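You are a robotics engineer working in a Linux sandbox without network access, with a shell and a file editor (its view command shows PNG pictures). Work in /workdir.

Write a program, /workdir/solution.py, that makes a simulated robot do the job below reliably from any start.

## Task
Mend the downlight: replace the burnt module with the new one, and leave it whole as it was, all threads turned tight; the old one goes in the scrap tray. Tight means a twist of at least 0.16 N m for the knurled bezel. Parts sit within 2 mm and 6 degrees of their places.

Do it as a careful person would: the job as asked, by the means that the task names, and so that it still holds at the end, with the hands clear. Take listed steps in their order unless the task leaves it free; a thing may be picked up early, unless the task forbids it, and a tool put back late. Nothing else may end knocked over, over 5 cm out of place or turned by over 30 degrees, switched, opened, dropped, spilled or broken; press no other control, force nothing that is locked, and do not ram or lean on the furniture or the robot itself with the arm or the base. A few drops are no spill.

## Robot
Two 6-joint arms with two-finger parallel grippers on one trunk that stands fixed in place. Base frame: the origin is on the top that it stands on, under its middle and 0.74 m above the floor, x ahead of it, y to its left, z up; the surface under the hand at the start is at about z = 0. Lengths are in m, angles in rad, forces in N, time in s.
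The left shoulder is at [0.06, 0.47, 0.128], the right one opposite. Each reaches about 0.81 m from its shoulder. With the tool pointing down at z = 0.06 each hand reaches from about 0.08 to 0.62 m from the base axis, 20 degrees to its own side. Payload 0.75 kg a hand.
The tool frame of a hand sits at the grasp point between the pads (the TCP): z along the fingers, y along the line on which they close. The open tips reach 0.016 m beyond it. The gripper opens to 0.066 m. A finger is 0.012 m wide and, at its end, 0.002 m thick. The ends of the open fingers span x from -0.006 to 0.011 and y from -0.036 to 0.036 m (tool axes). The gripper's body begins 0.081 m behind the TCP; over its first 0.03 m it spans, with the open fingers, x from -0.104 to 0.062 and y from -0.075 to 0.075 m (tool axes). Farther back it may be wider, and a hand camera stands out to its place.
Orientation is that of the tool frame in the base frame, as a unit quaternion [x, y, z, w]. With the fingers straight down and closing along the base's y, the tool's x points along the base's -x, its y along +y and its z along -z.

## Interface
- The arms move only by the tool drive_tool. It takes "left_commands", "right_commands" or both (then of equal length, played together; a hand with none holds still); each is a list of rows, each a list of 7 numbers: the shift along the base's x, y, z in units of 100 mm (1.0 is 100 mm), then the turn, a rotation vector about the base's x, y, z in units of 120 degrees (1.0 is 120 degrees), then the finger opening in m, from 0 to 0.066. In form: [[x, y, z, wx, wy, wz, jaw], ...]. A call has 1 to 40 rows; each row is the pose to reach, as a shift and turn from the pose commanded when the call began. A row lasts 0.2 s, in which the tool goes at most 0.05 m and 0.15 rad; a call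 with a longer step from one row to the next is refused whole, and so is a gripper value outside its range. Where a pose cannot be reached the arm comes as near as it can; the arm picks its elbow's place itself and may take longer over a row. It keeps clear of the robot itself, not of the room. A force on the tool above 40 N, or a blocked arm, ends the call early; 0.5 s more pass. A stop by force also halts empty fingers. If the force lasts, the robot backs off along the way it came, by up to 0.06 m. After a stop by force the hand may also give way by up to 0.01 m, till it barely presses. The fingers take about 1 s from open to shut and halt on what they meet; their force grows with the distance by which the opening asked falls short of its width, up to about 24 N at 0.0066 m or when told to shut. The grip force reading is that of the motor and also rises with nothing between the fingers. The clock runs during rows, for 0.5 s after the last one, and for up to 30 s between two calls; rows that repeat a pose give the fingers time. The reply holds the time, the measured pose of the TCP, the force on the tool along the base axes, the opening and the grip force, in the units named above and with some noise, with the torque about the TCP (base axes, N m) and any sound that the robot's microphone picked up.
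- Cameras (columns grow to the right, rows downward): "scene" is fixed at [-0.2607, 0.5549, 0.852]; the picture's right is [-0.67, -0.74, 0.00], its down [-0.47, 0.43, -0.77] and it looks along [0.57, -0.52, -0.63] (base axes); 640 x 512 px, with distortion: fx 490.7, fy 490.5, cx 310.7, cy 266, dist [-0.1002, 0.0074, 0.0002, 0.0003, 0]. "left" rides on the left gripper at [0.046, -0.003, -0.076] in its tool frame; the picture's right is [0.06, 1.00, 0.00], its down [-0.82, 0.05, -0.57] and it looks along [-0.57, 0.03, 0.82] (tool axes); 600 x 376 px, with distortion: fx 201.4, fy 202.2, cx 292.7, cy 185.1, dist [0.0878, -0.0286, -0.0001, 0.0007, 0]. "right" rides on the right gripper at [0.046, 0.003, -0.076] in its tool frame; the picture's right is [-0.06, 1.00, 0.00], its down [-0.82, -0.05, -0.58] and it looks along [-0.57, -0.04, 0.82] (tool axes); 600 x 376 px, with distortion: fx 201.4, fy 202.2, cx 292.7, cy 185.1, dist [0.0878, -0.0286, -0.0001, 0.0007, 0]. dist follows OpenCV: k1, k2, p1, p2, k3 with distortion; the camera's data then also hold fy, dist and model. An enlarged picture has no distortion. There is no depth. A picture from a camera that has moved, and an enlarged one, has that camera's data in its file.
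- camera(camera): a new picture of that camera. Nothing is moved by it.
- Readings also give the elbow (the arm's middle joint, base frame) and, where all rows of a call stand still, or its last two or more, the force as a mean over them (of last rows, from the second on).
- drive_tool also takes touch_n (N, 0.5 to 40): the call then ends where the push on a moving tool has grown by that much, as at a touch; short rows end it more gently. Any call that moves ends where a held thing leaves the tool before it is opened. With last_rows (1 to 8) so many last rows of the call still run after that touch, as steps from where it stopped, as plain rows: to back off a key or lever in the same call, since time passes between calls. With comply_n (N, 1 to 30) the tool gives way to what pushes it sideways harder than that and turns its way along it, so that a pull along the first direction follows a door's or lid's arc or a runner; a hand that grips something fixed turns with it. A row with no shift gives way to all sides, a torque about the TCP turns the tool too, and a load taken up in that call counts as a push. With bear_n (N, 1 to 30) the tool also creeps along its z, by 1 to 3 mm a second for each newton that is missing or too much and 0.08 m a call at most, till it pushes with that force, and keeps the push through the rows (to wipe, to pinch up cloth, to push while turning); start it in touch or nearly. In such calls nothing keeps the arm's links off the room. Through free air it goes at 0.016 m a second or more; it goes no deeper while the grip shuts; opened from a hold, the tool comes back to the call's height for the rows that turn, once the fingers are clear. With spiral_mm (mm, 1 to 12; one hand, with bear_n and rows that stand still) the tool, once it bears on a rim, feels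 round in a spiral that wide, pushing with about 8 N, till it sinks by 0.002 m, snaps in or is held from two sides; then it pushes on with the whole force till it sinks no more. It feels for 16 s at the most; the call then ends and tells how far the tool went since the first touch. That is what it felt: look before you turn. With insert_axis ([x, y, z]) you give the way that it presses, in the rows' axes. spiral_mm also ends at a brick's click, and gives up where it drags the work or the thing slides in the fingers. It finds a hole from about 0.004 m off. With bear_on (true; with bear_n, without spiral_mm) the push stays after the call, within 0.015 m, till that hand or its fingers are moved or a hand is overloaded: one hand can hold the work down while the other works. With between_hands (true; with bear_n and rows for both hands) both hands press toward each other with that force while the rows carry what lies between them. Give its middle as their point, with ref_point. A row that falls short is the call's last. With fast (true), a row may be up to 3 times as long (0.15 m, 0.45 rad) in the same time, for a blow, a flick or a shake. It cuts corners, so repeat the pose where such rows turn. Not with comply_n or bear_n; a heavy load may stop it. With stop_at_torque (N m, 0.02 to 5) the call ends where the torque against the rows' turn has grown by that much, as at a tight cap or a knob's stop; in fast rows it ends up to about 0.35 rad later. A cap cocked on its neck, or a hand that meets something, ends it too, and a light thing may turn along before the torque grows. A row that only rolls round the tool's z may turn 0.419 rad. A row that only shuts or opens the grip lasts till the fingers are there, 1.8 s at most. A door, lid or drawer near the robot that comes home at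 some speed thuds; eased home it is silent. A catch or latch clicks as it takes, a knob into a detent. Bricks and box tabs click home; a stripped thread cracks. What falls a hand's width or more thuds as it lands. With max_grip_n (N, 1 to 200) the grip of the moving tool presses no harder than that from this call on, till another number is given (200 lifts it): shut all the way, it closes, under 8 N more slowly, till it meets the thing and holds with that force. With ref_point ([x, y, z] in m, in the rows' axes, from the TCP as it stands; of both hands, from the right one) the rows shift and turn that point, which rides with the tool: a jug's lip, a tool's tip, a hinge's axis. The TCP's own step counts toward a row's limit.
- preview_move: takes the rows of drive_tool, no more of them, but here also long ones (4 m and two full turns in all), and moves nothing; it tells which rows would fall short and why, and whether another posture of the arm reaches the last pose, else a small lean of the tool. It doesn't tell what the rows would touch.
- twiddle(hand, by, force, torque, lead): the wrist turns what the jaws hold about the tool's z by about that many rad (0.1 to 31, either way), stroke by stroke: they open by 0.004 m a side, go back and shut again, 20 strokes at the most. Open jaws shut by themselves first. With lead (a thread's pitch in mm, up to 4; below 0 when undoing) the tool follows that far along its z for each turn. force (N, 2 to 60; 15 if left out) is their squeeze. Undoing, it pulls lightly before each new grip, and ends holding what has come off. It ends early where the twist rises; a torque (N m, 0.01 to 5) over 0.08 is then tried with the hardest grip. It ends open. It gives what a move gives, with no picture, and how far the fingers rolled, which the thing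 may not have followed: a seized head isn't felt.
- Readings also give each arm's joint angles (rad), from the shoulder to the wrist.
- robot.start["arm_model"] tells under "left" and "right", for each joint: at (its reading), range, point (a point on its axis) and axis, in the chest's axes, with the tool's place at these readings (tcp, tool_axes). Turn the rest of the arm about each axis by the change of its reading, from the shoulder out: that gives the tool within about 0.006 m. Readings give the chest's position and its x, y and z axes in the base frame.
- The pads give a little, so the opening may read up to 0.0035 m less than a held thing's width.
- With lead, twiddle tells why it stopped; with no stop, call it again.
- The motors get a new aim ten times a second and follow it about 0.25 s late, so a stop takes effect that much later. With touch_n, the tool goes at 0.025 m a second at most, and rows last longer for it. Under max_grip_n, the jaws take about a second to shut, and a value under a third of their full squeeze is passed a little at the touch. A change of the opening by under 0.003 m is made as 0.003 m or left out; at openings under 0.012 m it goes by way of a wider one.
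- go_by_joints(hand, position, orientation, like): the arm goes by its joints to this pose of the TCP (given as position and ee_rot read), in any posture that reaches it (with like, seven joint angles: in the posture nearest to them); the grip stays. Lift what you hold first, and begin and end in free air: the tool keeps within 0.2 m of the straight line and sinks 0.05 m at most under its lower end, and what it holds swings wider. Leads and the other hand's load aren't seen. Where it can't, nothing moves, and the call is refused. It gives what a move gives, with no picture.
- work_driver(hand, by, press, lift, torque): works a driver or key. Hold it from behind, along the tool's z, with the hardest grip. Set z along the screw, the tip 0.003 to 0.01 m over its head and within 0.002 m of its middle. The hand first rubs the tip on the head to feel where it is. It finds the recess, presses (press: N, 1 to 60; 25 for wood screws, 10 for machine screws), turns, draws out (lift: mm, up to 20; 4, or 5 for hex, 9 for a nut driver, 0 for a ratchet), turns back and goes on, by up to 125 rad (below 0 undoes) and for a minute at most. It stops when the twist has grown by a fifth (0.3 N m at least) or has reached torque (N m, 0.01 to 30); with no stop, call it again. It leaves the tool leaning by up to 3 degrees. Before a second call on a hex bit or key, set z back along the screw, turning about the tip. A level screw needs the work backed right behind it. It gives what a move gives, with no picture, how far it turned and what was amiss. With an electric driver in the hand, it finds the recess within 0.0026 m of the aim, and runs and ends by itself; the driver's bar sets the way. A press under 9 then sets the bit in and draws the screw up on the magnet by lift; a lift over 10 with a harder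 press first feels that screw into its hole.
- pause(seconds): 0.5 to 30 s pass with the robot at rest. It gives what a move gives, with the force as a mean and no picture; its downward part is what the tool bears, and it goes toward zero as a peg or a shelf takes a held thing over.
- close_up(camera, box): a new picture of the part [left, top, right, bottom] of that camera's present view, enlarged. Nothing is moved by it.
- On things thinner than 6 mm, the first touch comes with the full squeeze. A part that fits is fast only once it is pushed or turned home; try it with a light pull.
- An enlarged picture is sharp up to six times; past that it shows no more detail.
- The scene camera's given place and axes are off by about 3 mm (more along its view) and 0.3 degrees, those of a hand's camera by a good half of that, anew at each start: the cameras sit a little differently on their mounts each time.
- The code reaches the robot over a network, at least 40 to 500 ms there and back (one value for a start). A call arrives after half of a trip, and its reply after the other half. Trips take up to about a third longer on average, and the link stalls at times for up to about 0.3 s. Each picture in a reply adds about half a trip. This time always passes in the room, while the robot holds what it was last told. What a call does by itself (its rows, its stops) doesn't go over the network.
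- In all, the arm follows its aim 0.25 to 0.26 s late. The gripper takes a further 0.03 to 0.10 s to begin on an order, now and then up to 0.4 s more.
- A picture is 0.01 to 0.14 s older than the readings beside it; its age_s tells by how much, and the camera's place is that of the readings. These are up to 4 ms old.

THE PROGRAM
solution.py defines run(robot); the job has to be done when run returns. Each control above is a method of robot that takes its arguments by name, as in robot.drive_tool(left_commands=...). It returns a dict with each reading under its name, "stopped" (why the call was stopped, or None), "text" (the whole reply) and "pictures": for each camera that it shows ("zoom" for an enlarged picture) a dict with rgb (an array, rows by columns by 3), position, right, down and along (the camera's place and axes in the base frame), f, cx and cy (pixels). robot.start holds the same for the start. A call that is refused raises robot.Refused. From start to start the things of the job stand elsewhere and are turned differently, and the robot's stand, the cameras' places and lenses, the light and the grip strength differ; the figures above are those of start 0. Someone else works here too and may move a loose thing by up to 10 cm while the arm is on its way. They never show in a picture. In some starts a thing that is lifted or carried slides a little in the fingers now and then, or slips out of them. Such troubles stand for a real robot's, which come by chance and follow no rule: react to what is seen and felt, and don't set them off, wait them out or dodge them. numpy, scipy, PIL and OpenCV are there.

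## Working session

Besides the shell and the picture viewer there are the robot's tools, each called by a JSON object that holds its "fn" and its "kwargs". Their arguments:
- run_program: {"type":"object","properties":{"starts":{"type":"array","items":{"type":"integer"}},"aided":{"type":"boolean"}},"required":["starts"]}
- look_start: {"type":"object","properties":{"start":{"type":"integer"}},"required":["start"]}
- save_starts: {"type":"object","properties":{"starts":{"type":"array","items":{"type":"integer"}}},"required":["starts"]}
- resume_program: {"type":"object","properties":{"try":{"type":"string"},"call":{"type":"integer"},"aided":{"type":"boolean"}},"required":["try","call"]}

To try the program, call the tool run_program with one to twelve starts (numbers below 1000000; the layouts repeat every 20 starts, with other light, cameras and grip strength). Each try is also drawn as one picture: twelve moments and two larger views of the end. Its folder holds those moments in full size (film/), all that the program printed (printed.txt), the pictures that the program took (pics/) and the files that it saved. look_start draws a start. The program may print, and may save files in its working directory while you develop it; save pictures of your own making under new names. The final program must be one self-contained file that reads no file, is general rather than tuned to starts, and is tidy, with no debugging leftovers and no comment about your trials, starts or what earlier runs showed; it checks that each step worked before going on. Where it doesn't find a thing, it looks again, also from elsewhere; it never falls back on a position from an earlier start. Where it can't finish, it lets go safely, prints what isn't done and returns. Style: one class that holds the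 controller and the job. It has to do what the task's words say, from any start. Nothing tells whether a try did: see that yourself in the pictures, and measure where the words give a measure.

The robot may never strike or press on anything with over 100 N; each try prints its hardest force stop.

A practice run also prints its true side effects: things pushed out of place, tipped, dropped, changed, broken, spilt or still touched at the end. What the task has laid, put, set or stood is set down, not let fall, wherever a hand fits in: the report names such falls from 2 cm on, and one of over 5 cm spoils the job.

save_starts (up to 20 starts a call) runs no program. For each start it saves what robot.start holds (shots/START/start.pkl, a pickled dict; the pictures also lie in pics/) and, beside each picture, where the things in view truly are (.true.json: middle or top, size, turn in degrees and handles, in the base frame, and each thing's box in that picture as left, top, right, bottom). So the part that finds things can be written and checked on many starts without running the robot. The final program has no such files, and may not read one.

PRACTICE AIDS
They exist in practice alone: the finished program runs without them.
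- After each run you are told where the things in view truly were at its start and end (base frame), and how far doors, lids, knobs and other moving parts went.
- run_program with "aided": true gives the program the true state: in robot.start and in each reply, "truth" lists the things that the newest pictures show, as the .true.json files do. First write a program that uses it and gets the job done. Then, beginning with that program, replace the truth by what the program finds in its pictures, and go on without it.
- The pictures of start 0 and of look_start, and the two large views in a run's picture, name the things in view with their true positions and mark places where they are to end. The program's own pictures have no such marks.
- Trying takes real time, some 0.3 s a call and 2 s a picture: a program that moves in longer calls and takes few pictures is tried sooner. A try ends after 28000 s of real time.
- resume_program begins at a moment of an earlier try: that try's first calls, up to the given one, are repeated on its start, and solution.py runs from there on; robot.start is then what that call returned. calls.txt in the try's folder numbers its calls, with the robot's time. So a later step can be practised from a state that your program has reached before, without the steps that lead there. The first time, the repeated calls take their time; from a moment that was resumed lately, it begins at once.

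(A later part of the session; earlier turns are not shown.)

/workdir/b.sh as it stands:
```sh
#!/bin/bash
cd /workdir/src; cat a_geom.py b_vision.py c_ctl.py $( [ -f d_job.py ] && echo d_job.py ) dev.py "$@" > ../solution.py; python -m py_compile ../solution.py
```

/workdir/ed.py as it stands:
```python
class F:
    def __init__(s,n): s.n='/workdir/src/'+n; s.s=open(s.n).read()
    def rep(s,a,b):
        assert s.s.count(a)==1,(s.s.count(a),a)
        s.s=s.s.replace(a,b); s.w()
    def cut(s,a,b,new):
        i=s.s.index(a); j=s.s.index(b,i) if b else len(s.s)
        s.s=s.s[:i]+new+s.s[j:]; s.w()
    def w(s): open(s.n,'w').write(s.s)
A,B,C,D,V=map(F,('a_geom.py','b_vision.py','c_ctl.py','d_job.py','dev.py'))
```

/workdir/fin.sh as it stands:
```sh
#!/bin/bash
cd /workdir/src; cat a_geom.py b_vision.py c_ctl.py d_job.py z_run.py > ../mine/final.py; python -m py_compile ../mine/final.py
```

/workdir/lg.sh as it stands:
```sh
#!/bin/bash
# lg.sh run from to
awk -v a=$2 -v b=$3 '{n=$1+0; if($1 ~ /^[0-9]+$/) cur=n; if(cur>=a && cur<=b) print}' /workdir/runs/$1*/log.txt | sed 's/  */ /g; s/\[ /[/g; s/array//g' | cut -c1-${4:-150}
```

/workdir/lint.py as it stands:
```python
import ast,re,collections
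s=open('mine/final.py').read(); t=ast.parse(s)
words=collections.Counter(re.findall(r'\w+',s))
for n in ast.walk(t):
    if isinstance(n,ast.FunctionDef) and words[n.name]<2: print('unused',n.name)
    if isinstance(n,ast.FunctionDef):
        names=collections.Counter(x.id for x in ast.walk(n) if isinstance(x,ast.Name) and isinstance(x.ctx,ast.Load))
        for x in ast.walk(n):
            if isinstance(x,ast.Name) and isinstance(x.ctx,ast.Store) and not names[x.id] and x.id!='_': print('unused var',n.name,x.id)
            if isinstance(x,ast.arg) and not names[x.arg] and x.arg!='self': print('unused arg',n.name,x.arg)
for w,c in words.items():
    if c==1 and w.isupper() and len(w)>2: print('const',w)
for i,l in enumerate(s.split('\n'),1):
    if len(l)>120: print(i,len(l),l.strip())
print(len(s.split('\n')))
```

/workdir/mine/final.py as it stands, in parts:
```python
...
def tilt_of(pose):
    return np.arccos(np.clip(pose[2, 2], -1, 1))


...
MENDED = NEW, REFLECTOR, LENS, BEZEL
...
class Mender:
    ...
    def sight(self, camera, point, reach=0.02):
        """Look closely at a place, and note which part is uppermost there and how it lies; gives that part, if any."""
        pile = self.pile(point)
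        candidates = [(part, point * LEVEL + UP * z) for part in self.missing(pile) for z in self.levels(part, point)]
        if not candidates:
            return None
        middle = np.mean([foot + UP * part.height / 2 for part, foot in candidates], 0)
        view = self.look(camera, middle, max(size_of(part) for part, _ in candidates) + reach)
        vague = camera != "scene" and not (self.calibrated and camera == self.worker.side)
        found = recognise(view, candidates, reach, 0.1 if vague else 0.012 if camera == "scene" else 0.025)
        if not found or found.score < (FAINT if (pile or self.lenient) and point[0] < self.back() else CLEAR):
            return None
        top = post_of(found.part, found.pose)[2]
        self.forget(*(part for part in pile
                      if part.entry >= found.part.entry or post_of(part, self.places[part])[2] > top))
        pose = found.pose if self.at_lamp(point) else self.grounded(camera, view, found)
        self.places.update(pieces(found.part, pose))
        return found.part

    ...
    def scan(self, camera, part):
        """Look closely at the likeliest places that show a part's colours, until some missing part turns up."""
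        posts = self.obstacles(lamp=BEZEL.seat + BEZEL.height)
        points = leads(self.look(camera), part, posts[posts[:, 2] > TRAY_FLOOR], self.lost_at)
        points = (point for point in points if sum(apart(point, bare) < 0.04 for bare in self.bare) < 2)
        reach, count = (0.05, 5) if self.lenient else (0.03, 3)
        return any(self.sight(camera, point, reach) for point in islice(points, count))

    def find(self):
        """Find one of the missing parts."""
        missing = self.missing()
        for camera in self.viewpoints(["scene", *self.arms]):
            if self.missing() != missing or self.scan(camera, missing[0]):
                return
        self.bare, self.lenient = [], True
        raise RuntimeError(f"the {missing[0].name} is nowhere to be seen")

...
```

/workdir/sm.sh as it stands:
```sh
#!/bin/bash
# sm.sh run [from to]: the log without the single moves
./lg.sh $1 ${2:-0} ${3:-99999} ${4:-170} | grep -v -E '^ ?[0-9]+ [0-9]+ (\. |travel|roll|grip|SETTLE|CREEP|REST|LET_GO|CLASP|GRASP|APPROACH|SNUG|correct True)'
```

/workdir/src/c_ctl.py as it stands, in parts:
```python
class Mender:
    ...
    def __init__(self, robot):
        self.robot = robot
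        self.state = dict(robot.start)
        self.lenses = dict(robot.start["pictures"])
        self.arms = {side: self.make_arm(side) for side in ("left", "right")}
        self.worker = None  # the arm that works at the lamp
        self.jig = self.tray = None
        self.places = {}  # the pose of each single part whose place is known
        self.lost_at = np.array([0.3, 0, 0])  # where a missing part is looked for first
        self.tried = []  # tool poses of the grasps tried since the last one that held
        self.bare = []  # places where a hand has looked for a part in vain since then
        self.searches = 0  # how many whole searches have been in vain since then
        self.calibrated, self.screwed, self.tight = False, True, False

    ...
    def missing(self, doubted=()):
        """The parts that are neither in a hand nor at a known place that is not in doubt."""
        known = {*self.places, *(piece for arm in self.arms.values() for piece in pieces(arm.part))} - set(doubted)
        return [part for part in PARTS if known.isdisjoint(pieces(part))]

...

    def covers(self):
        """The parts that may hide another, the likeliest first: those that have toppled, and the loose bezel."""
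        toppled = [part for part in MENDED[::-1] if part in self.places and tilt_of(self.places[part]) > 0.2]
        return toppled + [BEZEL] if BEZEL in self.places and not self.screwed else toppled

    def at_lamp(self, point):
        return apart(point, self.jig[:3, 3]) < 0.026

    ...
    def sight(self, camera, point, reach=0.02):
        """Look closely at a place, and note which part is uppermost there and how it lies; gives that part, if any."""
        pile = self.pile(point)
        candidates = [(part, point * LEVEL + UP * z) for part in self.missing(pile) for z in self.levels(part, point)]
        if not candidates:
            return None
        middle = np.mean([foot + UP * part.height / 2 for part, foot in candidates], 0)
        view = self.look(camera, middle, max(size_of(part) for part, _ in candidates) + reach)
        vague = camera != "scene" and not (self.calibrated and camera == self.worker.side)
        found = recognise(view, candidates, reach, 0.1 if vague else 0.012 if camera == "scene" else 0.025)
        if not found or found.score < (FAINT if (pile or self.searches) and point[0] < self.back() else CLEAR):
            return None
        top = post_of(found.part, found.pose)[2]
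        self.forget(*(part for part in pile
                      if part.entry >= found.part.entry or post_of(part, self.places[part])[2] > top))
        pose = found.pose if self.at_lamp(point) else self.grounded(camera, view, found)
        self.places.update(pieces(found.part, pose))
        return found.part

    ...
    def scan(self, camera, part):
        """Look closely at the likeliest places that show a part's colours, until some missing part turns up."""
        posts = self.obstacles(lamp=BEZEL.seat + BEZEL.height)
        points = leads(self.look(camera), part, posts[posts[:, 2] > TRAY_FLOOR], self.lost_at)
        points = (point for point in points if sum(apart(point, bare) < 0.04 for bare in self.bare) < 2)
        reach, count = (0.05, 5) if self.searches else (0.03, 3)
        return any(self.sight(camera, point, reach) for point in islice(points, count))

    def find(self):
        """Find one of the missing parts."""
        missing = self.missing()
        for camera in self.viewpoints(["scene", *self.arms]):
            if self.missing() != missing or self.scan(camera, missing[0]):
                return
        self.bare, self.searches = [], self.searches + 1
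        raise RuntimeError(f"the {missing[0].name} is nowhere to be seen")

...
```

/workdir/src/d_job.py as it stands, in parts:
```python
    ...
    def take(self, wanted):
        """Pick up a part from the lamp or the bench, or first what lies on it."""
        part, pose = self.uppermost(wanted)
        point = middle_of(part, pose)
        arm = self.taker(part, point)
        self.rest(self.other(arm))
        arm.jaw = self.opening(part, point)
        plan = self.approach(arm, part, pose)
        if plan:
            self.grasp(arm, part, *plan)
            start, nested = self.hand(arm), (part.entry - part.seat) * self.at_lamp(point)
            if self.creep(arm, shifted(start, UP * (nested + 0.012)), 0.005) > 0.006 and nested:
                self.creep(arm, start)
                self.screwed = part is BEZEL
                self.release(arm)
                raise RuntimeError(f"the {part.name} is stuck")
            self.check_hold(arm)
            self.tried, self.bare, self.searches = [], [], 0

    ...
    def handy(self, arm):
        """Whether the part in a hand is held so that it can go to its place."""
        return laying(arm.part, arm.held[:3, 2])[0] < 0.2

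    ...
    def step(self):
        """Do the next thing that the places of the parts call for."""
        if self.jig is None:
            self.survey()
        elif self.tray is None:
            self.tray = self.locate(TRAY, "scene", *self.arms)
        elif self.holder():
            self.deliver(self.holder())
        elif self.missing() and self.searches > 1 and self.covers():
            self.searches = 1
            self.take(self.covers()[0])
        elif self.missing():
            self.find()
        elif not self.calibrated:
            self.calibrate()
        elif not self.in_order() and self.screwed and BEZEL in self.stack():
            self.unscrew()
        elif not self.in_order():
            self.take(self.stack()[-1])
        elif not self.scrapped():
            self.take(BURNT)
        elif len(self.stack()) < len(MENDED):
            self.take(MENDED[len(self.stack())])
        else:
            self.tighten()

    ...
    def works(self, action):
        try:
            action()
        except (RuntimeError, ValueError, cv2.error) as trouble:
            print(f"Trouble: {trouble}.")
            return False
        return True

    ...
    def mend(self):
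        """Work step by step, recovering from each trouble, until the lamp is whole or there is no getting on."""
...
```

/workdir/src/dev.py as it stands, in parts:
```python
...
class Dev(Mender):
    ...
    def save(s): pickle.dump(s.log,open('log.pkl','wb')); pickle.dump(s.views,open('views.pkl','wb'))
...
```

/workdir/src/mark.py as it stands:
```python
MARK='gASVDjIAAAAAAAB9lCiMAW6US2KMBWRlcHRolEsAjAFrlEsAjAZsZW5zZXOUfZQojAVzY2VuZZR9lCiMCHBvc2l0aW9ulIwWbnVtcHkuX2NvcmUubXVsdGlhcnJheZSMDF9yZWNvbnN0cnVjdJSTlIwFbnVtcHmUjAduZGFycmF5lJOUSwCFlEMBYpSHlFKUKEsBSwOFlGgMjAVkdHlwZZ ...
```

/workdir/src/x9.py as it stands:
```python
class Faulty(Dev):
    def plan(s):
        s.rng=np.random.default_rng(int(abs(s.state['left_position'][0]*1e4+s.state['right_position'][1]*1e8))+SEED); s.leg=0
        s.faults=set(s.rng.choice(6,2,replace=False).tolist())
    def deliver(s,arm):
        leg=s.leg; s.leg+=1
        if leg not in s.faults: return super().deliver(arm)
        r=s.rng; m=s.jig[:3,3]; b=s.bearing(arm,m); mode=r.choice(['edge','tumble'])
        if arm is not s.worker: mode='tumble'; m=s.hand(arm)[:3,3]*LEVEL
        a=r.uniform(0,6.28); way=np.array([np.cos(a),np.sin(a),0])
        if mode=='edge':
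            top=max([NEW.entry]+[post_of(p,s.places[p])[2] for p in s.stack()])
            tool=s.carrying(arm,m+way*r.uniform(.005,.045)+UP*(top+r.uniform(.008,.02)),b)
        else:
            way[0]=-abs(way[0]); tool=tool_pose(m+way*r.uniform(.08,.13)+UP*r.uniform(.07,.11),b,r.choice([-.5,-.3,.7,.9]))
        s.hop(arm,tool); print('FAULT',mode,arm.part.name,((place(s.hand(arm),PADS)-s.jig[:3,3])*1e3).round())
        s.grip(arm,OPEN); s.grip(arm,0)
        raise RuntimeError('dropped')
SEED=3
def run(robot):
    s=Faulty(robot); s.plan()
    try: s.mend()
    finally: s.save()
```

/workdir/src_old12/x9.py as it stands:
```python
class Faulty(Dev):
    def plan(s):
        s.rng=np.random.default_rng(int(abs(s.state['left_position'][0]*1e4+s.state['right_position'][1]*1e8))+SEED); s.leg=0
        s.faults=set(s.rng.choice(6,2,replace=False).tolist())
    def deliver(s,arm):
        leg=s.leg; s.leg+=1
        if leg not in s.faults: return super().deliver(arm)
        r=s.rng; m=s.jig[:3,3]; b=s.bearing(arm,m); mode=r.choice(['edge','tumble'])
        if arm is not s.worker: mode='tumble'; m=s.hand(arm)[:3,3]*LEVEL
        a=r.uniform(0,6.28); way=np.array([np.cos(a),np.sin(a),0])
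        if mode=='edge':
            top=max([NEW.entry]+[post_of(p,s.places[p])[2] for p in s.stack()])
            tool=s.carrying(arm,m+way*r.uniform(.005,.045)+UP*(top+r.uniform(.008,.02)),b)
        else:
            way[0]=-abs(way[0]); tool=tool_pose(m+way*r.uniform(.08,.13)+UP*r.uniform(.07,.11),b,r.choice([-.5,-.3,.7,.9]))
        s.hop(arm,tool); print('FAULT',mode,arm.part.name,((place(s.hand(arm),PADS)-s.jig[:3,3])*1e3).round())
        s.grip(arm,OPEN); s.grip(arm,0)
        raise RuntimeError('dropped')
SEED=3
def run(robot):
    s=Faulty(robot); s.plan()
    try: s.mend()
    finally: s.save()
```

View /workdir/runs/062_start308/film.png

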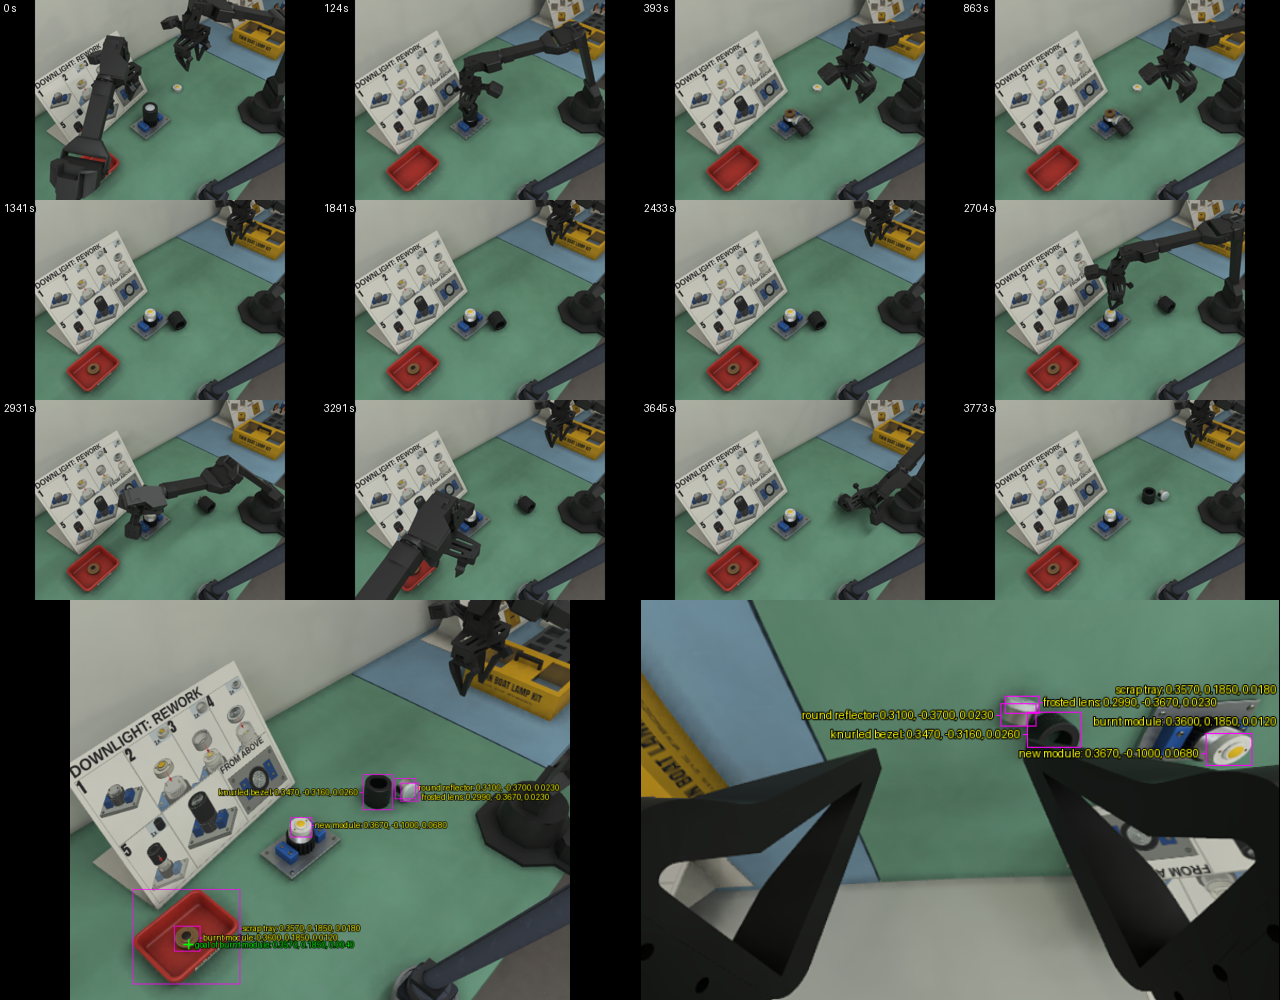

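```bash
cd /workdir; ./sm.sh 062_start308 1020 1100 | cut -c1-190 | head -70; cd runs/062_start308/pics; ls | grep png | sort -n | tail -32 | tr '\n' ' '
```

```text
1020 3519 sight right [446.67 155. 0. ] ['lens'] None
1021 3539 scan right lens
1023 3539 sight right [467.5 187.5 0. ] ['lens'] None
1024 3539 sight right [267.5 640. 0. ] ['lens'] None
1025 3552 scan right lens
1027 3555 scan right lens
1030 3560 scan left lens
1032 3560 sight left [305. -92.5 0. ] ['lens', 'lens'] None
1033 3560 sight left [313.75 -23.75 0. ] ['lens'] None
1034 3560 sight left [367.5 -15. 0. ] ['lens'] None
1035 3560 sight left [320. -135. 0.] ['lens', 'lens'] None
1036 3560 sight left [295. 125. 0.] ['lens'] None
1037 3591 scan left lens
1039 3591 sight left [581. 209.5 0. ] ['lens'] None
1040 3591 sight left [485. -215. 0.] ['lens'] None
1041 3591 sight left [451. 194. 0.] ['lens'] None
1042 3602 scan left lens
1044 3602 sight left [274. 643. 0.] ['lens'] None
1045 3610 scan left lens
1047 3610 sight left [270. 645. 0.] ['lens'] None
Trouble: the lens is nowhere to be seen.
1048 3616 ==== recover {'burn': [370, 187, 11, 0], 'refl': [289, -160, 23, 46], 'beze': [257, -323, 29, 90], 'new ': [371, -106, 68, 0]}
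1051 3619 REVIEW
1053 3623 sight right [371.7 -105.35 0. ] ['new ', 'lens'] share 0.80 score 137 new module at [-0.54 -0.54 59.95] tilt 0.0 yaw -89.8
1053 3623 ==== step {'burn': [370, 187, 11, 0], 'refl': [289, -160, 23, 46], 'beze': [257, -323, 29, 90], 'new ': [371, -106, 67, 0]}
1053 3623 TAKE bezel
1056 3630 sight right [256.63 -323.14 28.75] ['lens', 'beze'] share 0.98 score 150 bezel at [260.87 -328.37 0.31] tilt 89.6 yaw -178.2
1068 3644 inspect bezel at [260.73 -327.96 12.78] tilt 89.5 yaw 113.1 d [-0.33 -0.9 0.24] 0.5
1068 3644 ==== step {'burn': [370, 187, 11, 0], 'refl': [289, -160, 23, 46], 'new ': [371, -106, 67, 0]}
1069 3644 SET_DOWN right [350. -320. 0.]
1083 3667 sight right [350.15 -320.86 25.96] ['lens', 'beze'] share 0.99 score 133 bezel at [351.03 -321.45 -0.05] tilt 0.3 yaw 0.0
1083 3667 REVIEW
1085 3676 sight right [371.7 -105.35 0. ] ['new ', 'lens'] share 0.82 score 143 new module at [-0.81 -0.53 60.08] tilt 0.0 yaw -89.8
1085 3676 ==== step {'burn': [370, 187, 11, 0], 'refl': [289, -160, 23, 46], 'beze': [351, -321, 26, 0], 'new ': [371, -106, 68, 0]}
1085 3676 FIND
1085 3676 scan scene lens
1087 3676 sight scene [315. -385. 0.] ['lens'] share 0.78 score 140 lens at [300.53 -369.2 5.11] tilt 90.1 yaw -19.3
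1087 3676 ==== step {'burn': [370, 187, 11, 0], 'refl': [289, -160, 23, 46], 'beze': [351, -321, 26, 0], 'new ': [371, -106, 68, 0], 'lens': [301, -369, 23, 90]}
1087 3676 TAKE reflector
1090 3682 sight right [288.81 -160.1 22.5 ] ['refl'] None
1091 3682 sight right [288.81 -160.1 22.5 ] ['refl'] None
1091 3682 ==== step {'burn': [370, 187, 11, 0], 'beze': [351, -321, 26, 0], 'new ': [371, -106, 68, 0], 'lens': [301, -369, 23, 90]}
1091 3682 FIND
1091 3682 scan scene reflector
1093 3682 sight scene [330. -206.67 0. ] ['refl'] None
1094 3682 sight scene [445. -116.67 0. ] ['refl', 'refl'] None
1095 3682 sight scene [403.89 -328.89 0. ] ['refl'] None
1095 3682 scan left reflector
1097 3682 sight left [292.5 82.5 0. ] ['refl'] None
1098 3682 sight left [410. 55. 0.] ['refl'] None
1099 3682 sight left [351.25 148.75 0. ] ['refl'] None
1099 3682 scan right reflector
1164_scene.png 1165_zoom.png 1166_zoom.png 1167_zoom.png 1169_right.png 1170_zoom.png 1171_zoom.png 1172_zoom.png 1174_right.png 1175_zoom.png 1176_zoom.png 1177_zoom.png 1179_right.png 1180_zoom.png 1181_zoom.png 1183_right.png 1184_zoom.png 1187_left.png 1188_zoom.png 1189_zoom.png 1190_zoom.png 1192_left.png 1193_zoom.png 1194_zoom.png 1195_zoom.png 1197_left.png 1198_zoom.png 1199_zoom.png 1200_zoom.png 1202_left.png 1203_zoom.png 1204_zoom.png 
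```

```bash
cd /workdir; cat > /tmp/e.py <<'E'
from ed import *
C.rep('''        self.searches = 0  # how many whole searches have been in vain since then
''','''        self.lenient = False  # whether a whole search has been in vain, until a part is in the hand the right way up
''')
C.rep('(pile or self.searches)','(pile or self.lenient)')
C.rep('if self.searches else','if self.lenient else')
C.rep('self.bare, self.searches = [], self.searches + 1','self.bare, self.lenient = [], True')
C.cut('    def covers(self):','    def at_lamp(','''    def toppled(self):
        """The parts that have yet to be righted, and may hide another till then; the bezel first."""
        return [part for part in MENDED[::-1] if part in self.places and tilt_of(self.places[part]) > 0.2]

''')
D.rep('self.tried, self.bare, self.searches = [], [], 0','self.tried, self.bare, self.lenient = [], [], self.lenient and not self.handy(arm)')
D.rep('''        elif self.missing() and self.searches > 1 and self.covers():
            self.searches = 1
            self.take(self.covers()[0])
''','''        elif self.missing() and self.lenient and self.toppled():
            self.take(self.toppled()[0])
''')
E
PYTHONPATH=/workdir python /tmp/e.py; grep -n -E 'searches|covers' src/*.py | cut -c1-150; sed -n 188,196p runs/062_start308/calls.txt; echo "MARK='$(grep '^192 ' runs/062_start308/marks.txt | cut -d' ' -f2)'" > src/mark.py; wc -c src/mark.py
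cat > src/x14.py <<'E'
MOST_TROUBLES=3
def run(robot):
    s=Dev(robot,MARK); s.lenient=True
    try:
        s.works(s.recover); s.mend()
    finally: s.save()
E
./b.sh mark.py x14.py
```

```text
src/x14.py:3:    s=Dev(robot,MARK); s.searches=0
188 624.0 s drive_tool
189 624.2 s camera
190 624.6 s close_up
191 631.0 s close_up
192 639.0 s drive_tool
193 640.6 s pause
194 641.6 s go_by_joints
195 642.5 s go_by_joints
196 646.1 s drive_tool
16948 src/mark.py
```

{"fn": "resume_program", "kwargs": {"try": "062_start308", "call": 192}}

```text
start 308: the program ran to its end; ended at 1094 s after 313 calls; force stops 0; side effects: none; picture: runs/063_start308/film.png
truly, at the start (base frame, m): new module middle [0.429, -0.338, 0.008], turned 5.0 degrees; frosted lens middle [0.367, -0.1, 0.091], turned -90.0 degrees; knurled bezel middle [0.367, -0.1, 0.074], turned -90.0 degrees; scrap tray top [0.357, 0.185, 0.004], turned -87.0 degrees; scrap tray middle [0.357, 0.185, 0.018], turned -87.0 degrees; leaflet middle [0.576, -0.007, 0.133], turned -81.0 degrees
truly, at the end (base frame, m): round reflector middle [0.367, -0.1, 0.08], turned -72.0 degrees; frosted lens middle [0.367, -0.1, 0.09], turned -70.0 degrees; knurled bezel middle [0.367, -0.1, 0.075], turned -92.0 degrees; burnt module middle [0.355, 0.185, 0.012], turned -47.0 degrees; scrap tray top [0.357, 0.185, 0.004], turned -87.0 degrees; scrap tray middle [0.357, 0.185, 0.018], turned -87.0 degrees
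The bezel is down and holds a twist of over 0.29 N m.
The downlight is mended.
```

```bash
cd /workdir; ./sm.sh 063_start308 0 330 | grep -v -E 'scan|None$|REVIEW' | cut -c1-175 | head -40
```

```text
193 640 ==== recover {'new ': [430, -340, 8, 0], 'beze': [302, -109, 37, 115], 'burn': [372, -105, 67, 0]}
198 647 sight right [371.7 -105.35 0. ] ['burn', 'refl', 'lens', 'refl'] share 0.87 score 143 burnt module at [0.26 0.2 59.92] tilt 0.0 yaw 180.0
198 647 ==== step {'new ': [430, -340, 8, 0], 'beze': [302, -109, 37, 115], 'burn': [372, -105, 67, 0]}
198 647 TAKE bezel
201 654 sight right [302.41 -108.81 36.96] ['refl', 'refl', 'lens', 'lens', 'refl', 'refl', 'beze', 'beze'] share 0.97 score 141 bezel at [302.15 -108.39 -0.81] tilt 115.
217 679 inspect bezel at [301.42 -108.96 11.63] tilt 114.7 yaw 0.2 d [-0.08 -1.38 -0.55] 0.5
217 679 ==== step {'new ': [430, -340, 8, 0], 'burn': [372, -105, 67, 0]}
218 679 SET_DOWN right [180. -160. 0.]
232 696 sight right [179.7 -159.01 28.49] ['refl', 'lens', 'refl', 'beze'] share 0.99 score 161 bezel at [178.07 -156.08 -0.53] tilt 90.0 yaw -121.5
232 696 ==== step {'new ': [430, -340, 8, 0], 'burn': [372, -105, 67, 0], 'beze': [178, -156, 29, 90]}
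232 696 TAKE bezel
237 708 ==== step {'new ': [430, -340, 8, 0], 'burn': [372, -105, 67, 0]}
237 708 FIND
241 708 sight scene [228.75 -160. 0. ] ['refl', 'lens', 'refl', 'beze'] share 0.93 score 94 bezel at [173.91 -151.16 4.9 ] tilt 90.0 yaw 137.8
241 708 ==== step {'new ': [430, -340, 8, 0], 'burn': [372, -105, 67, 0], 'beze': [174, -151, 29, 90]}
241 708 TAKE bezel
243 752 sight right [173.91 -151.16 28.71] ['refl', 'lens', 'refl', 'beze'] share 0.98 score 157 bezel at [177.81 -156.09 -0.42] tilt 90.2 yaw 25.9
255 766 inspect bezel at [178.12 -156.78 11.48] tilt 90.4 yaw 43.2 d [0.43 -0.89 -0.65] 0.2
255 766 ==== step {'new ': [430, -340, 8, 0], 'burn': [372, -105, 67, 0]}
256 766 SET_DOWN right [270. -300. 0.]
269 789 sight right [269.82 -300.15 29.18] ['refl', 'lens', 'refl', 'beze'] share 0.99 score 134 bezel at [273.57 -302.13 0.04] tilt 0.2 yaw -0.0
269 789 ==== step {'new ': [430, -340, 8, 0], 'burn': [372, -105, 67, 0], 'beze': [274, -302, 26, 0]}
269 789 FIND
271 789 sight scene [233.75 -147.92 0. ] ['refl', 'lens', 'refl'] share 0.92 score 205 reflector with its lens at [223.95 -133.23 6.73] tilt 0.6 yaw -0.0
271 789 ==== step {'new ': [430, -340, 8, 0], 'burn': [372, -105, 67, 0], 'beze': [274, -302, 26, 0], 'refl': [224, -133, 9, 1], 'lens': [224, -133, 20, 1]}
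271 789 TAKE burnt module
273 801 sight right [371.96 -105.14 67.43] ['burn'] share 0.94 score 163 burnt module at [0.21 0.25 59.82] tilt 0.1 yaw -0.0
285 813 inspect burnt module at [1.02 -0.47 80.96] tilt 0.4 yaw -0.1 d [-0.29 -0.42 0.15] 0.3
285 813 ==== step {'new ': [430, -340, 8, 0], 'beze': [274, -302, 26, 0], 'refl': [224, -133, 9, 1], 'lens': [224, -133, 20, 1]}
286 813 SET_DOWN right [250. -40. 0.]
289 818 inspect burnt module at [251.3 -41.63 13.92] tilt 0.2 yaw 17.3 d [-1.06 -0.4 -0.48] 0.1
298 826 sight right [249.73 -41.08 7.6 ] ['burn'] share 0.87 score 145 burnt module at [249.14 -40.89 0.24] tilt 0.1 yaw -180.0
298 826 ==== step {'new ': [430, -340, 8, 0], 'beze': [274, -302, 26, 0], 'refl': [224, -133, 9, 1], 'lens': [224, -133, 20, 1], 'burn': [249, -41, 8, 0]}
298 826 TAKE burnt module
302 836 sight left [249.14 -40.87 7.5 ] ['burn'] share 0.80 score 121 burnt module at [244.67 -27.41 -0.06] tilt 3.0 yaw 0.0
312 846 inspect burnt module at [255.54 -34.11 11.17] tilt 0.3 yaw -1.2 d [-1.27 -0.39 -0.49] 0.4
312 846 ==== step {'new ': [430, -340, 8, 0], 'beze': [274, -302, 26, 0], 'refl': [224, -133, 9, 1], 'lens': [224, -133, 20, 1]}
312 846 SCRAP left
315 850 inspect burnt module at [358.93 182.12 64.66] tilt 0.9 yaw 23.1 d [0.68 -0.23 -0.15] 0.1
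316 850 locate scrap tray [366. 188.] 0
```

View /workdir/runs/063_start308/film.png

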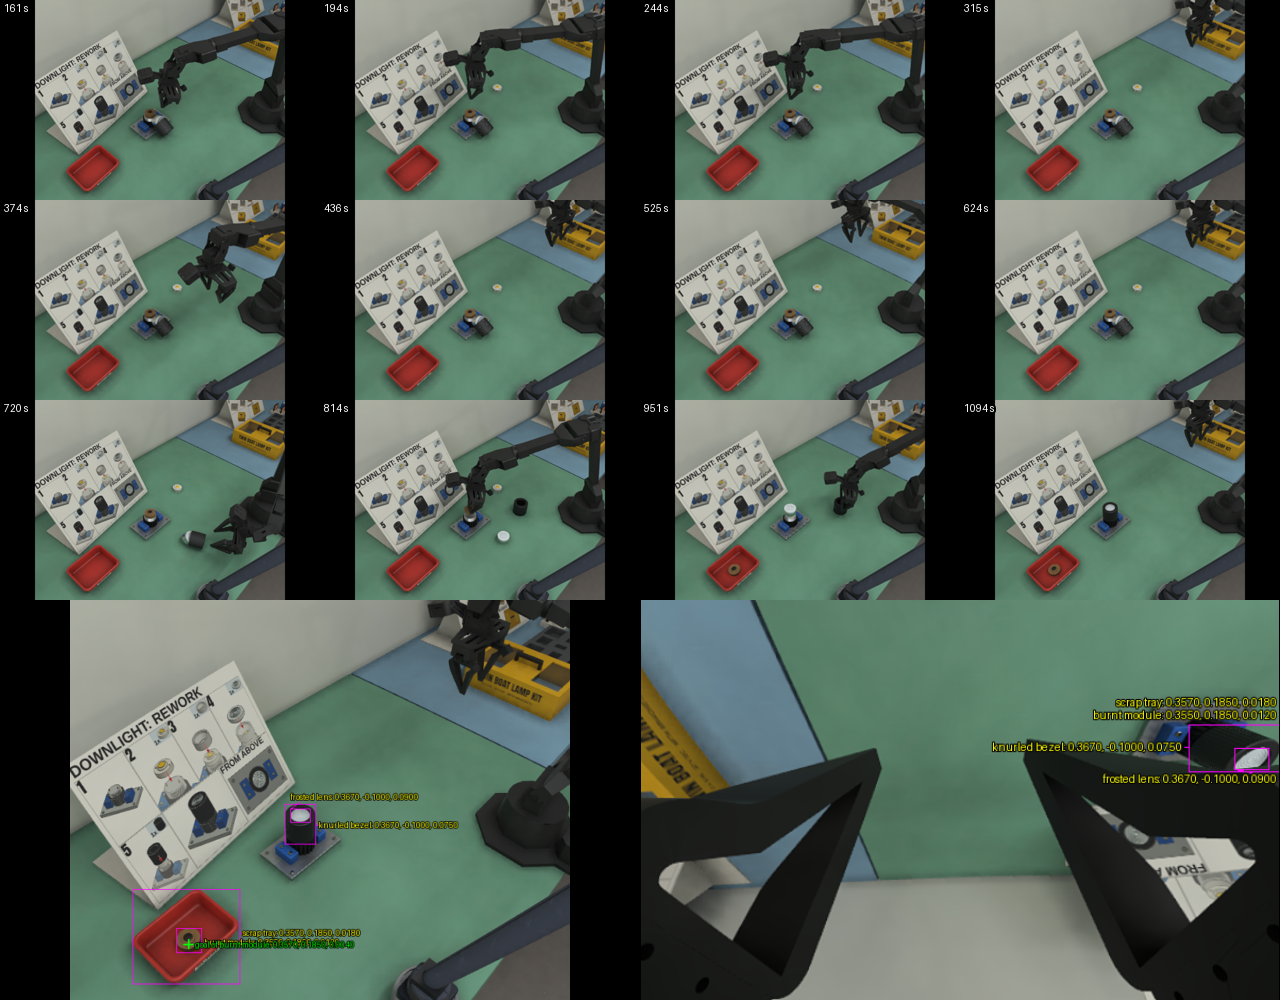

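```bash
cd /workdir; ./fin.sh; python lint.py; cat > src/x15.py <<'E'
MOST_TROUBLES=8
SEED=7
E
./b.sh x9.py x15.py; tail -12 solution.py
```

```text
unused run
unused __init__
const INTER_AREA
const INTER_LINEAR
const BORDER_CONSTANT
const BORDER_REPLICATE
1661
        else:
            way[0]=-abs(way[0]); tool=tool_pose(m+way*r.uniform(.08,.13)+UP*r.uniform(.07,.11),b,r.choice([-.5,-.3,.7,.9]))
        s.hop(arm,tool); print('FAULT',mode,arm.part.name,((place(s.hand(arm),PADS)-s.jig[:3,3])*1e3).round())
        s.grip(arm,OPEN); s.grip(arm,0)
        raise RuntimeError('dropped')
SEED=3
def run(robot):
    s=Faulty(robot); s.plan()
    try: s.mend()
    finally: s.save()
MOST_TROUBLES=8
SEED=7
```

{"fn": "run_program", "kwargs": {"starts": [312,313,314,315,316,317,318,319,320,321]}}

```text
start 312: the program ran to its end; ended at 967 s after 603 calls; force stops 0; side effects: none; picture: runs/064_start312/film.png
truly, at the start (base frame, m): new module middle [0.142, -0.062, 0.008], turned -130.0 degrees; frosted lens middle [0.367, 0.0, 0.091], turned -90.0 degrees; knurled bezel middle [0.367, 0.0, 0.074], turned -90.0 degrees; scrap tray top [0.357, 0.285, 0.004], turned -87.0 degrees; scrap tray middle [0.357, 0.285, 0.018], turned -87.0 degrees; leaflet middle [0.618, 0.061, 0.133], turned -93.0 degrees
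truly, at the end (base frame, m): new module middle [0.367, 0.0, 0.068], turned -90.0 degrees; round reflector middle [0.367, 0.0, 0.08], turned 127.0 degrees; frosted lens middle [0.141, 0.202, 0.007], turned -3.0 degrees; knurled bezel middle [0.259, 0.081, 0.026], turned 104.0 degrees; burnt module middle [0.354, 0.286, 0.012], turned -65.0 degrees; scrap tray top [0.357, 0.285, 0.004], turned -87.0 degrees; scrap tray middle [0.357, 0.285, 0.018], turned -87.0 degrees
FAULT tumble reflector with its lens [-73.  38.  83.]
Trouble: dropped.
Trouble: the lens is nowhere to be seen.
FAULT tumble reflector [-108.   36.   76.]
Trouble: dropped.
Trouble: the fingers meet something on their way to the reflector.
Trouble: the left arm does not get where it is sent.
Trouble: the reflector is not in the hand as it should be.
Trouble: the fingers missed the reflector.
Trouble: the fingers meet something on their way to the lens.
Trouble: the left arm does not get where it is sent.
Not done: the lens is not fitted; the bezel is not fitted; the bezel is not tightened on the mended lamp.

start 313: the program ran to its end; ended at 849 s after 558 calls; force stops 0; side effects: none; picture: runs/064_start313/film.png
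truly, at the start (base frame, m): new module middle [0.404, -0.097, 0.008], turned -46.0 degrees; frosted lens middle [0.367, 0.0, 0.091], turned -90.0 degrees; knurled bezel middle [0.367, 0.0, 0.074], turned -90.0 degrees; scrap tray top [0.357, 0.285, 0.004], turned -87.0 degrees; leaflet middle [0.594, 0.043, 0.133], turned -99.0 degrees; scrap tray middle [0.357, 0.285, 0.018], turned -87.0 degrees
truly, at the end (base frame, m): frosted lens middle [0.366, 0.001, 0.091], turned -90.0 degrees; knurled bezel middle [0.367, 0.0, 0.075], turned 60.0 degrees; burnt module middle [0.355, 0.286, 0.012], turned 129.0 degrees; scrap tray top [0.357, 0.285, 0.004], turned -87.0 degrees; scrap tray middle [0.357, 0.285, 0.018], turned -87.0 degrees
FAULT tumble burnt module [-108.   25.   79.]
Trouble: dropped.
FAULT tumble new module [ -35. -168.   92.]
Trouble: dropped.
Trouble: the hand does not get to its place.
The bezel is down and holds a twist of over 0.24 N m.
The downlight is mended.

start 314: the program ran to its end; ended at 747 s after 578 calls; force stops 0; side effects: none; picture: runs/064_start314/film.png
truly, at the start (base frame, m): new module middle [0.271, 0.043, 0.008], turned 126.0 degrees; frosted lens middle [0.367, 0.0, 0.091], turned -90.0 degrees; knurled bezel middle [0.367, 0.0, 0.074], turned -90.0 degrees; scrap tray top [0.357, 0.285, 0.004], turned -87.0 degrees; scrap tray middle [0.357, 0.285, 0.018], turned -87.0 degrees; leaflet middle [0.602, -0.004, 0.133], turned -97.0 degrees
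truly, at the end (base frame, m): frosted lens middle [0.366, -0.001, 0.091], turned -113.0 degrees; knurled bezel middle [0.367, 0.0, 0.075], turned 61.0 degrees; burnt module middle [0.356, 0.285, 0.012], turned -93.0 degrees; scrap tray top [0.357, 0.285, 0.004], turned -87.0 degrees; scrap tray middle [0.357, 0.285, 0.018], turned -87.0 degrees
FAULT edge burnt module [23. 37. 91.]
Trouble: dropped.
FAULT edge reflector with its lens [ -2. -25.  96.]
Trouble: dropped.
The bezel is down and holds a twist of over 0.26 N m.
The downlight is mended.

start 315: the program ran to its end; ended at 607 s after 493 calls; force stops 0; side effects: none; picture: runs/064_start315/film.png
truly, at the start (base frame, m): new module middle [0.2, -0.187, 0.008], turned 24.0 degrees; frosted lens middle [0.317, 0.0, 0.091], turned -90.0 degrees; knurled bezel middle [0.317, 0.0, 0.074], turned -90.0 degrees; scrap tray top [0.307, 0.285, 0.004], turned -87.0 degrees; scrap tray middle [0.307, 0.285, 0.018], turned -87.0 degrees; leaflet middle [0.56, -0.106, 0.133], turned -85.0 degrees
truly, at the end (base frame, m): frosted lens middle [0.316, 0.0, 0.09], turned -89.0 degrees; knurled bezel middle [0.317, 0.0, 0.075], turned 118.0 degrees; scrap tray middle [0.307, 0.285, 0.018], turned -87.0 degrees
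FAULT edge bezel [-18.   8. 137.]
Trouble: dropped.
FAULT tumble new module [-197. -264.  107.]
Trouble: dropped.
The bezel is down and holds a twist of over 0.26 N m.
The downlight is mended.

start 316: the program ran to its end; ended at 655 s after 529 calls; force stops 0; side effects: none; picture: runs/064_start316/film.png
truly, at the start (base frame, m): new module middle [0.449, 0.077, 0.008], turned -47.0 degrees; frosted lens middle [0.367, 0.0, 0.091], turned -90.0 degrees; knurled bezel middle [0.367, 0.0, 0.074], turned -90.0 degrees; scrap tray top [0.357, 0.285, 0.004], turned -87.0 degrees; scrap tray middle [0.357, 0.285, 0.018], turned -87.0 degrees; leaflet middle [0.608, -0.119, 0.133], turned -88.0 degrees
truly, at the end (base frame, m): frosted lens middle [0.367, 0.0, 0.091], turned -77.0 degrees; knurled bezel middle [0.367, 0.0, 0.075], turned 89.0 degrees; burnt module middle [0.354, 0.284, 0.012], turned -65.0 degrees; scrap tray middle [0.357, 0.285, 0.018], turned -87.0 degrees
Trouble: the hand does not get to its place.
FAULT tumble reflector with its lens [-122.  -16.  102.]
Trouble: dropped.
FAULT edge new module [12.  4. 94.]
Trouble: dropped.
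The bezel is down and holds a twist of over 0.26 N m.
The downlight is mended.

start 317: the program ran to its end; ended at 1162 s after 504 calls; force stops 0; side effects: none; picture: runs/064_start317/film.png
truly, at the start (base frame, m): new module middle [0.359, -0.132, 0.008], turned 4.0 degrees; frosted lens middle [0.367, 0.05, 0.091], turned -90.0 degrees; knurled bezel middle [0.367, 0.05, 0.074], turned -90.0 degrees; scrap tray top [0.357, 0.335, 0.004], turned -87.0 degrees; scrap tray middle [0.357, 0.335, 0.018], turned -87.0 degrees; leaflet middle [0.561, 0.05, 0.133], turned -93.0 degrees
truly, at the end (base frame, m): new module middle [0.196, -0.075, 0.024], turned -79.0 degrees; round reflector middle [0.246, 0.077, 0.009], turned -102.0 degrees; frosted lens middle [0.246, 0.077, 0.02], turned -102.0 degrees; knurled bezel middle [0.186, -0.079, 0.028], turned 116.0 degrees; burnt module middle [0.358, 0.335, 0.012], turned -59.0 degrees; scrap tray top [0.357, 0.335, 0.004], turned -87.0 degrees; scrap tray middle [0.357, 0.335, 0.018], turned -87.0 degrees
FAULT tumble bezel [-62. -57.  98.]
Trouble: dropped.
FAULT tumble new module [-117. -148.   88.]
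Trouble: dropped.
Trouble: the new module is nowhere to be seen.
Trouble: the fingers missed the new module.
Trouble: the fingers missed the new module.
Trouble: the fingers missed the new module.
Trouble: the fingers missed the new module.
Trouble: the fingers missed the new module.
Trouble: the fingers missed the new module.
Not done: the new module is not fitted; the reflector is not fitted; the lens is not fitted; the bezel is not fitted; the bezel is not tightened on the mended lamp.

start 318: the program ran to its end; ended at 529 s after 404 calls; force stops 0; side effects: none; picture: runs/064_start318/film.png
truly, at the start (base frame, m): new module middle [0.369, -0.221, 0.008], turned 58.0 degrees; frosted lens middle [0.367, -0.05, 0.091], turned -90.0 degrees; knurled bezel middle [0.367, -0.05, 0.074], turned -90.0 degrees; scrap tray top [0.357, 0.235, 0.004], turned -87.0 degrees; scrap tray middle [0.357, 0.235, 0.018], turned -87.0 degrees; leaflet middle [0.539, -0.083, 0.133], turned -86.0 degrees
truly, at the end (base frame, m): round reflector middle [0.367, -0.051, 0.08], turned -93.0 degrees; frosted lens middle [0.366, -0.051, 0.091], turned -92.0 degrees; knurled bezel middle [0.367, -0.05, 0.075], turned 112.0 degrees; burnt module middle [0.358, 0.234, 0.012], turned -48.0 degrees; scrap tray top [0.357, 0.235, 0.004], turned -87.0 degrees; scrap tray middle [0.357, 0.235, 0.018], turned -87.0 degrees; screw holder middle [0.267, 0.81, 0.008], turned -90.0 degrees
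FAULT tumble bezel [  -7. -115.  111.]
Trouble: dropped.
FAULT tumble reflector with its lens [-98. -56.  81.]
Trouble: dropped.
The bezel is down and holds a twist of over 0.25 N m.
The downlight is mended.

start 319: the program ran to its end; ended at 690 s after 515 calls; force stops 0; side effects: none; picture: runs/064_start319/film.png
truly, at the start (base frame, m): new module middle [0.154, -0.211, 0.008], turned 3.0 degrees; frosted lens middle [0.367, -0.05, 0.091], turned -90.0 degrees; knurled bezel middle [0.367, -0.05, 0.074], turned -90.0 degrees; scrap tray top [0.357, 0.235, 0.004], turned -87.0 degrees; scrap tray middle [0.357, 0.235, 0.018], turned -87.0 degrees; leaflet middle [0.583, -0.107, 0.133], turned -86.0 degrees
truly, at the end (base frame, m): frosted lens middle [0.367, -0.05, 0.091], turned -89.0 degrees; knurled bezel middle [0.367, -0.05, 0.075], turned -133.0 degrees; burnt module middle [0.356, 0.233, 0.012], turned 139.0 degrees; scrap tray top [0.357, 0.234, 0.004], turned -87.0 degrees; scrap tray middle [0.357, 0.234, 0.018], turned -87.0 degrees
FAULT tumble burnt module [-208.   51.  107.]
Trouble: dropped.
FAULT tumble burnt module [-288.   56.   85.]
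Trouble: dropped.
Trouble: something is in the way of the burnt module.
The bezel is down and holds a twist of over 0.26 N m.
The downlight is mended.

start 320: the program ran to its end; ended at 756 s after 548 calls; force stops 0; side effects: none; picture: runs/064_start320/film.png
truly, at the start (base frame, m): new module middle [0.236, -0.304, 0.008], turned 68.0 degrees; frosted lens middle [0.367, -0.15, 0.091], turned -90.0 degrees; knurled bezel middle [0.367, -0.15, 0.074], turned -90.0 degrees; scrap tray top [0.357, 0.135, 0.004], turned -87.0 degrees; leaflet middle [0.551, -0.249, 0.133], turned -87.0 degrees; screw holder middle [0.267, 0.71, 0.008], turned -90.0 degrees; scrap tray middle [0.357, 0.135, 0.018], turned -87.0 degrees
truly, at the end (base frame, m): new module middle [0.367, -0.15, 0.067], turned -90.0 degrees; frosted lens middle [0.367, -0.15, 0.09], turned -91.0 degrees; knurled bezel middle [0.367, -0.15, 0.075], turned 119.0 degrees; burnt module middle [0.359, 0.137, 0.012], turned -30.0 degrees; scrap tray top [0.357, 0.135, 0.004], turned -87.0 degrees; screw holder middle [0.267, 0.71, 0.008], turned -90.0 degrees; leaflet middle [0.551, -0.249, 0.133], turned -87.0 degrees; scrap tray middle [0.357, 0.135, 0.018], turned -87.0 degrees
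FAULT edge new module [-12.  25.  84.]
Trouble: dropped.
FAULT edge new module [-12.  39. 101.]
Trouble: dropped.
The bezel is down and holds a twist of over 0.28 N m.
The downlight is mended.

start 321: the program ran to its end; ended at 731 s after 551 calls; force stops 0; side effects: none; picture: runs/064_start321/film.png
truly, at the start (base frame, m): new module middle [0.266, -0.196, 0.008], turned -11.0 degrees; frosted lens middle [0.367, -0.15, 0.091], turned -90.0 degrees; knurled bezel middle [0.367, -0.15, 0.074], turned -90.0 degrees; scrap tray top [0.357, 0.135, 0.004], turned -87.0 degrees; screw holder middle [0.267, 0.71, 0.008], turned -90.0 degrees; leaflet middle [0.559, -0.037, 0.133], turned -87.0 degrees; scrap tray middle [0.357, 0.135, 0.018], turned -87.0 degrees
truly, at the end (base frame, m): round reflector middle [0.367, -0.15, 0.08], turned -91.0 degrees; frosted lens middle [0.367, -0.151, 0.091], turned -91.0 degrees; knurled bezel middle [0.367, -0.15, 0.075], turned 37.0 degrees; burnt module middle [0.356, 0.137, 0.012], turned -97.0 degrees; scrap tray top [0.357, 0.135, 0.004], turned -87.0 degrees; scrap tray middle [0.357, 0.135, 0.018], turned -87.0 degrees
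FAULT tumble bezel [ -3. -86.  98.]
Trouble: dropped.
FAULT tumble burnt module [-166.  196.  102.]
Trouble: dropped.
Trouble: the fingers missed the burnt module.
Trouble: the right arm does not get where it is sent.
The bezel is down and holds a twist of over 0.25 N m.
The downlight is mended.
```

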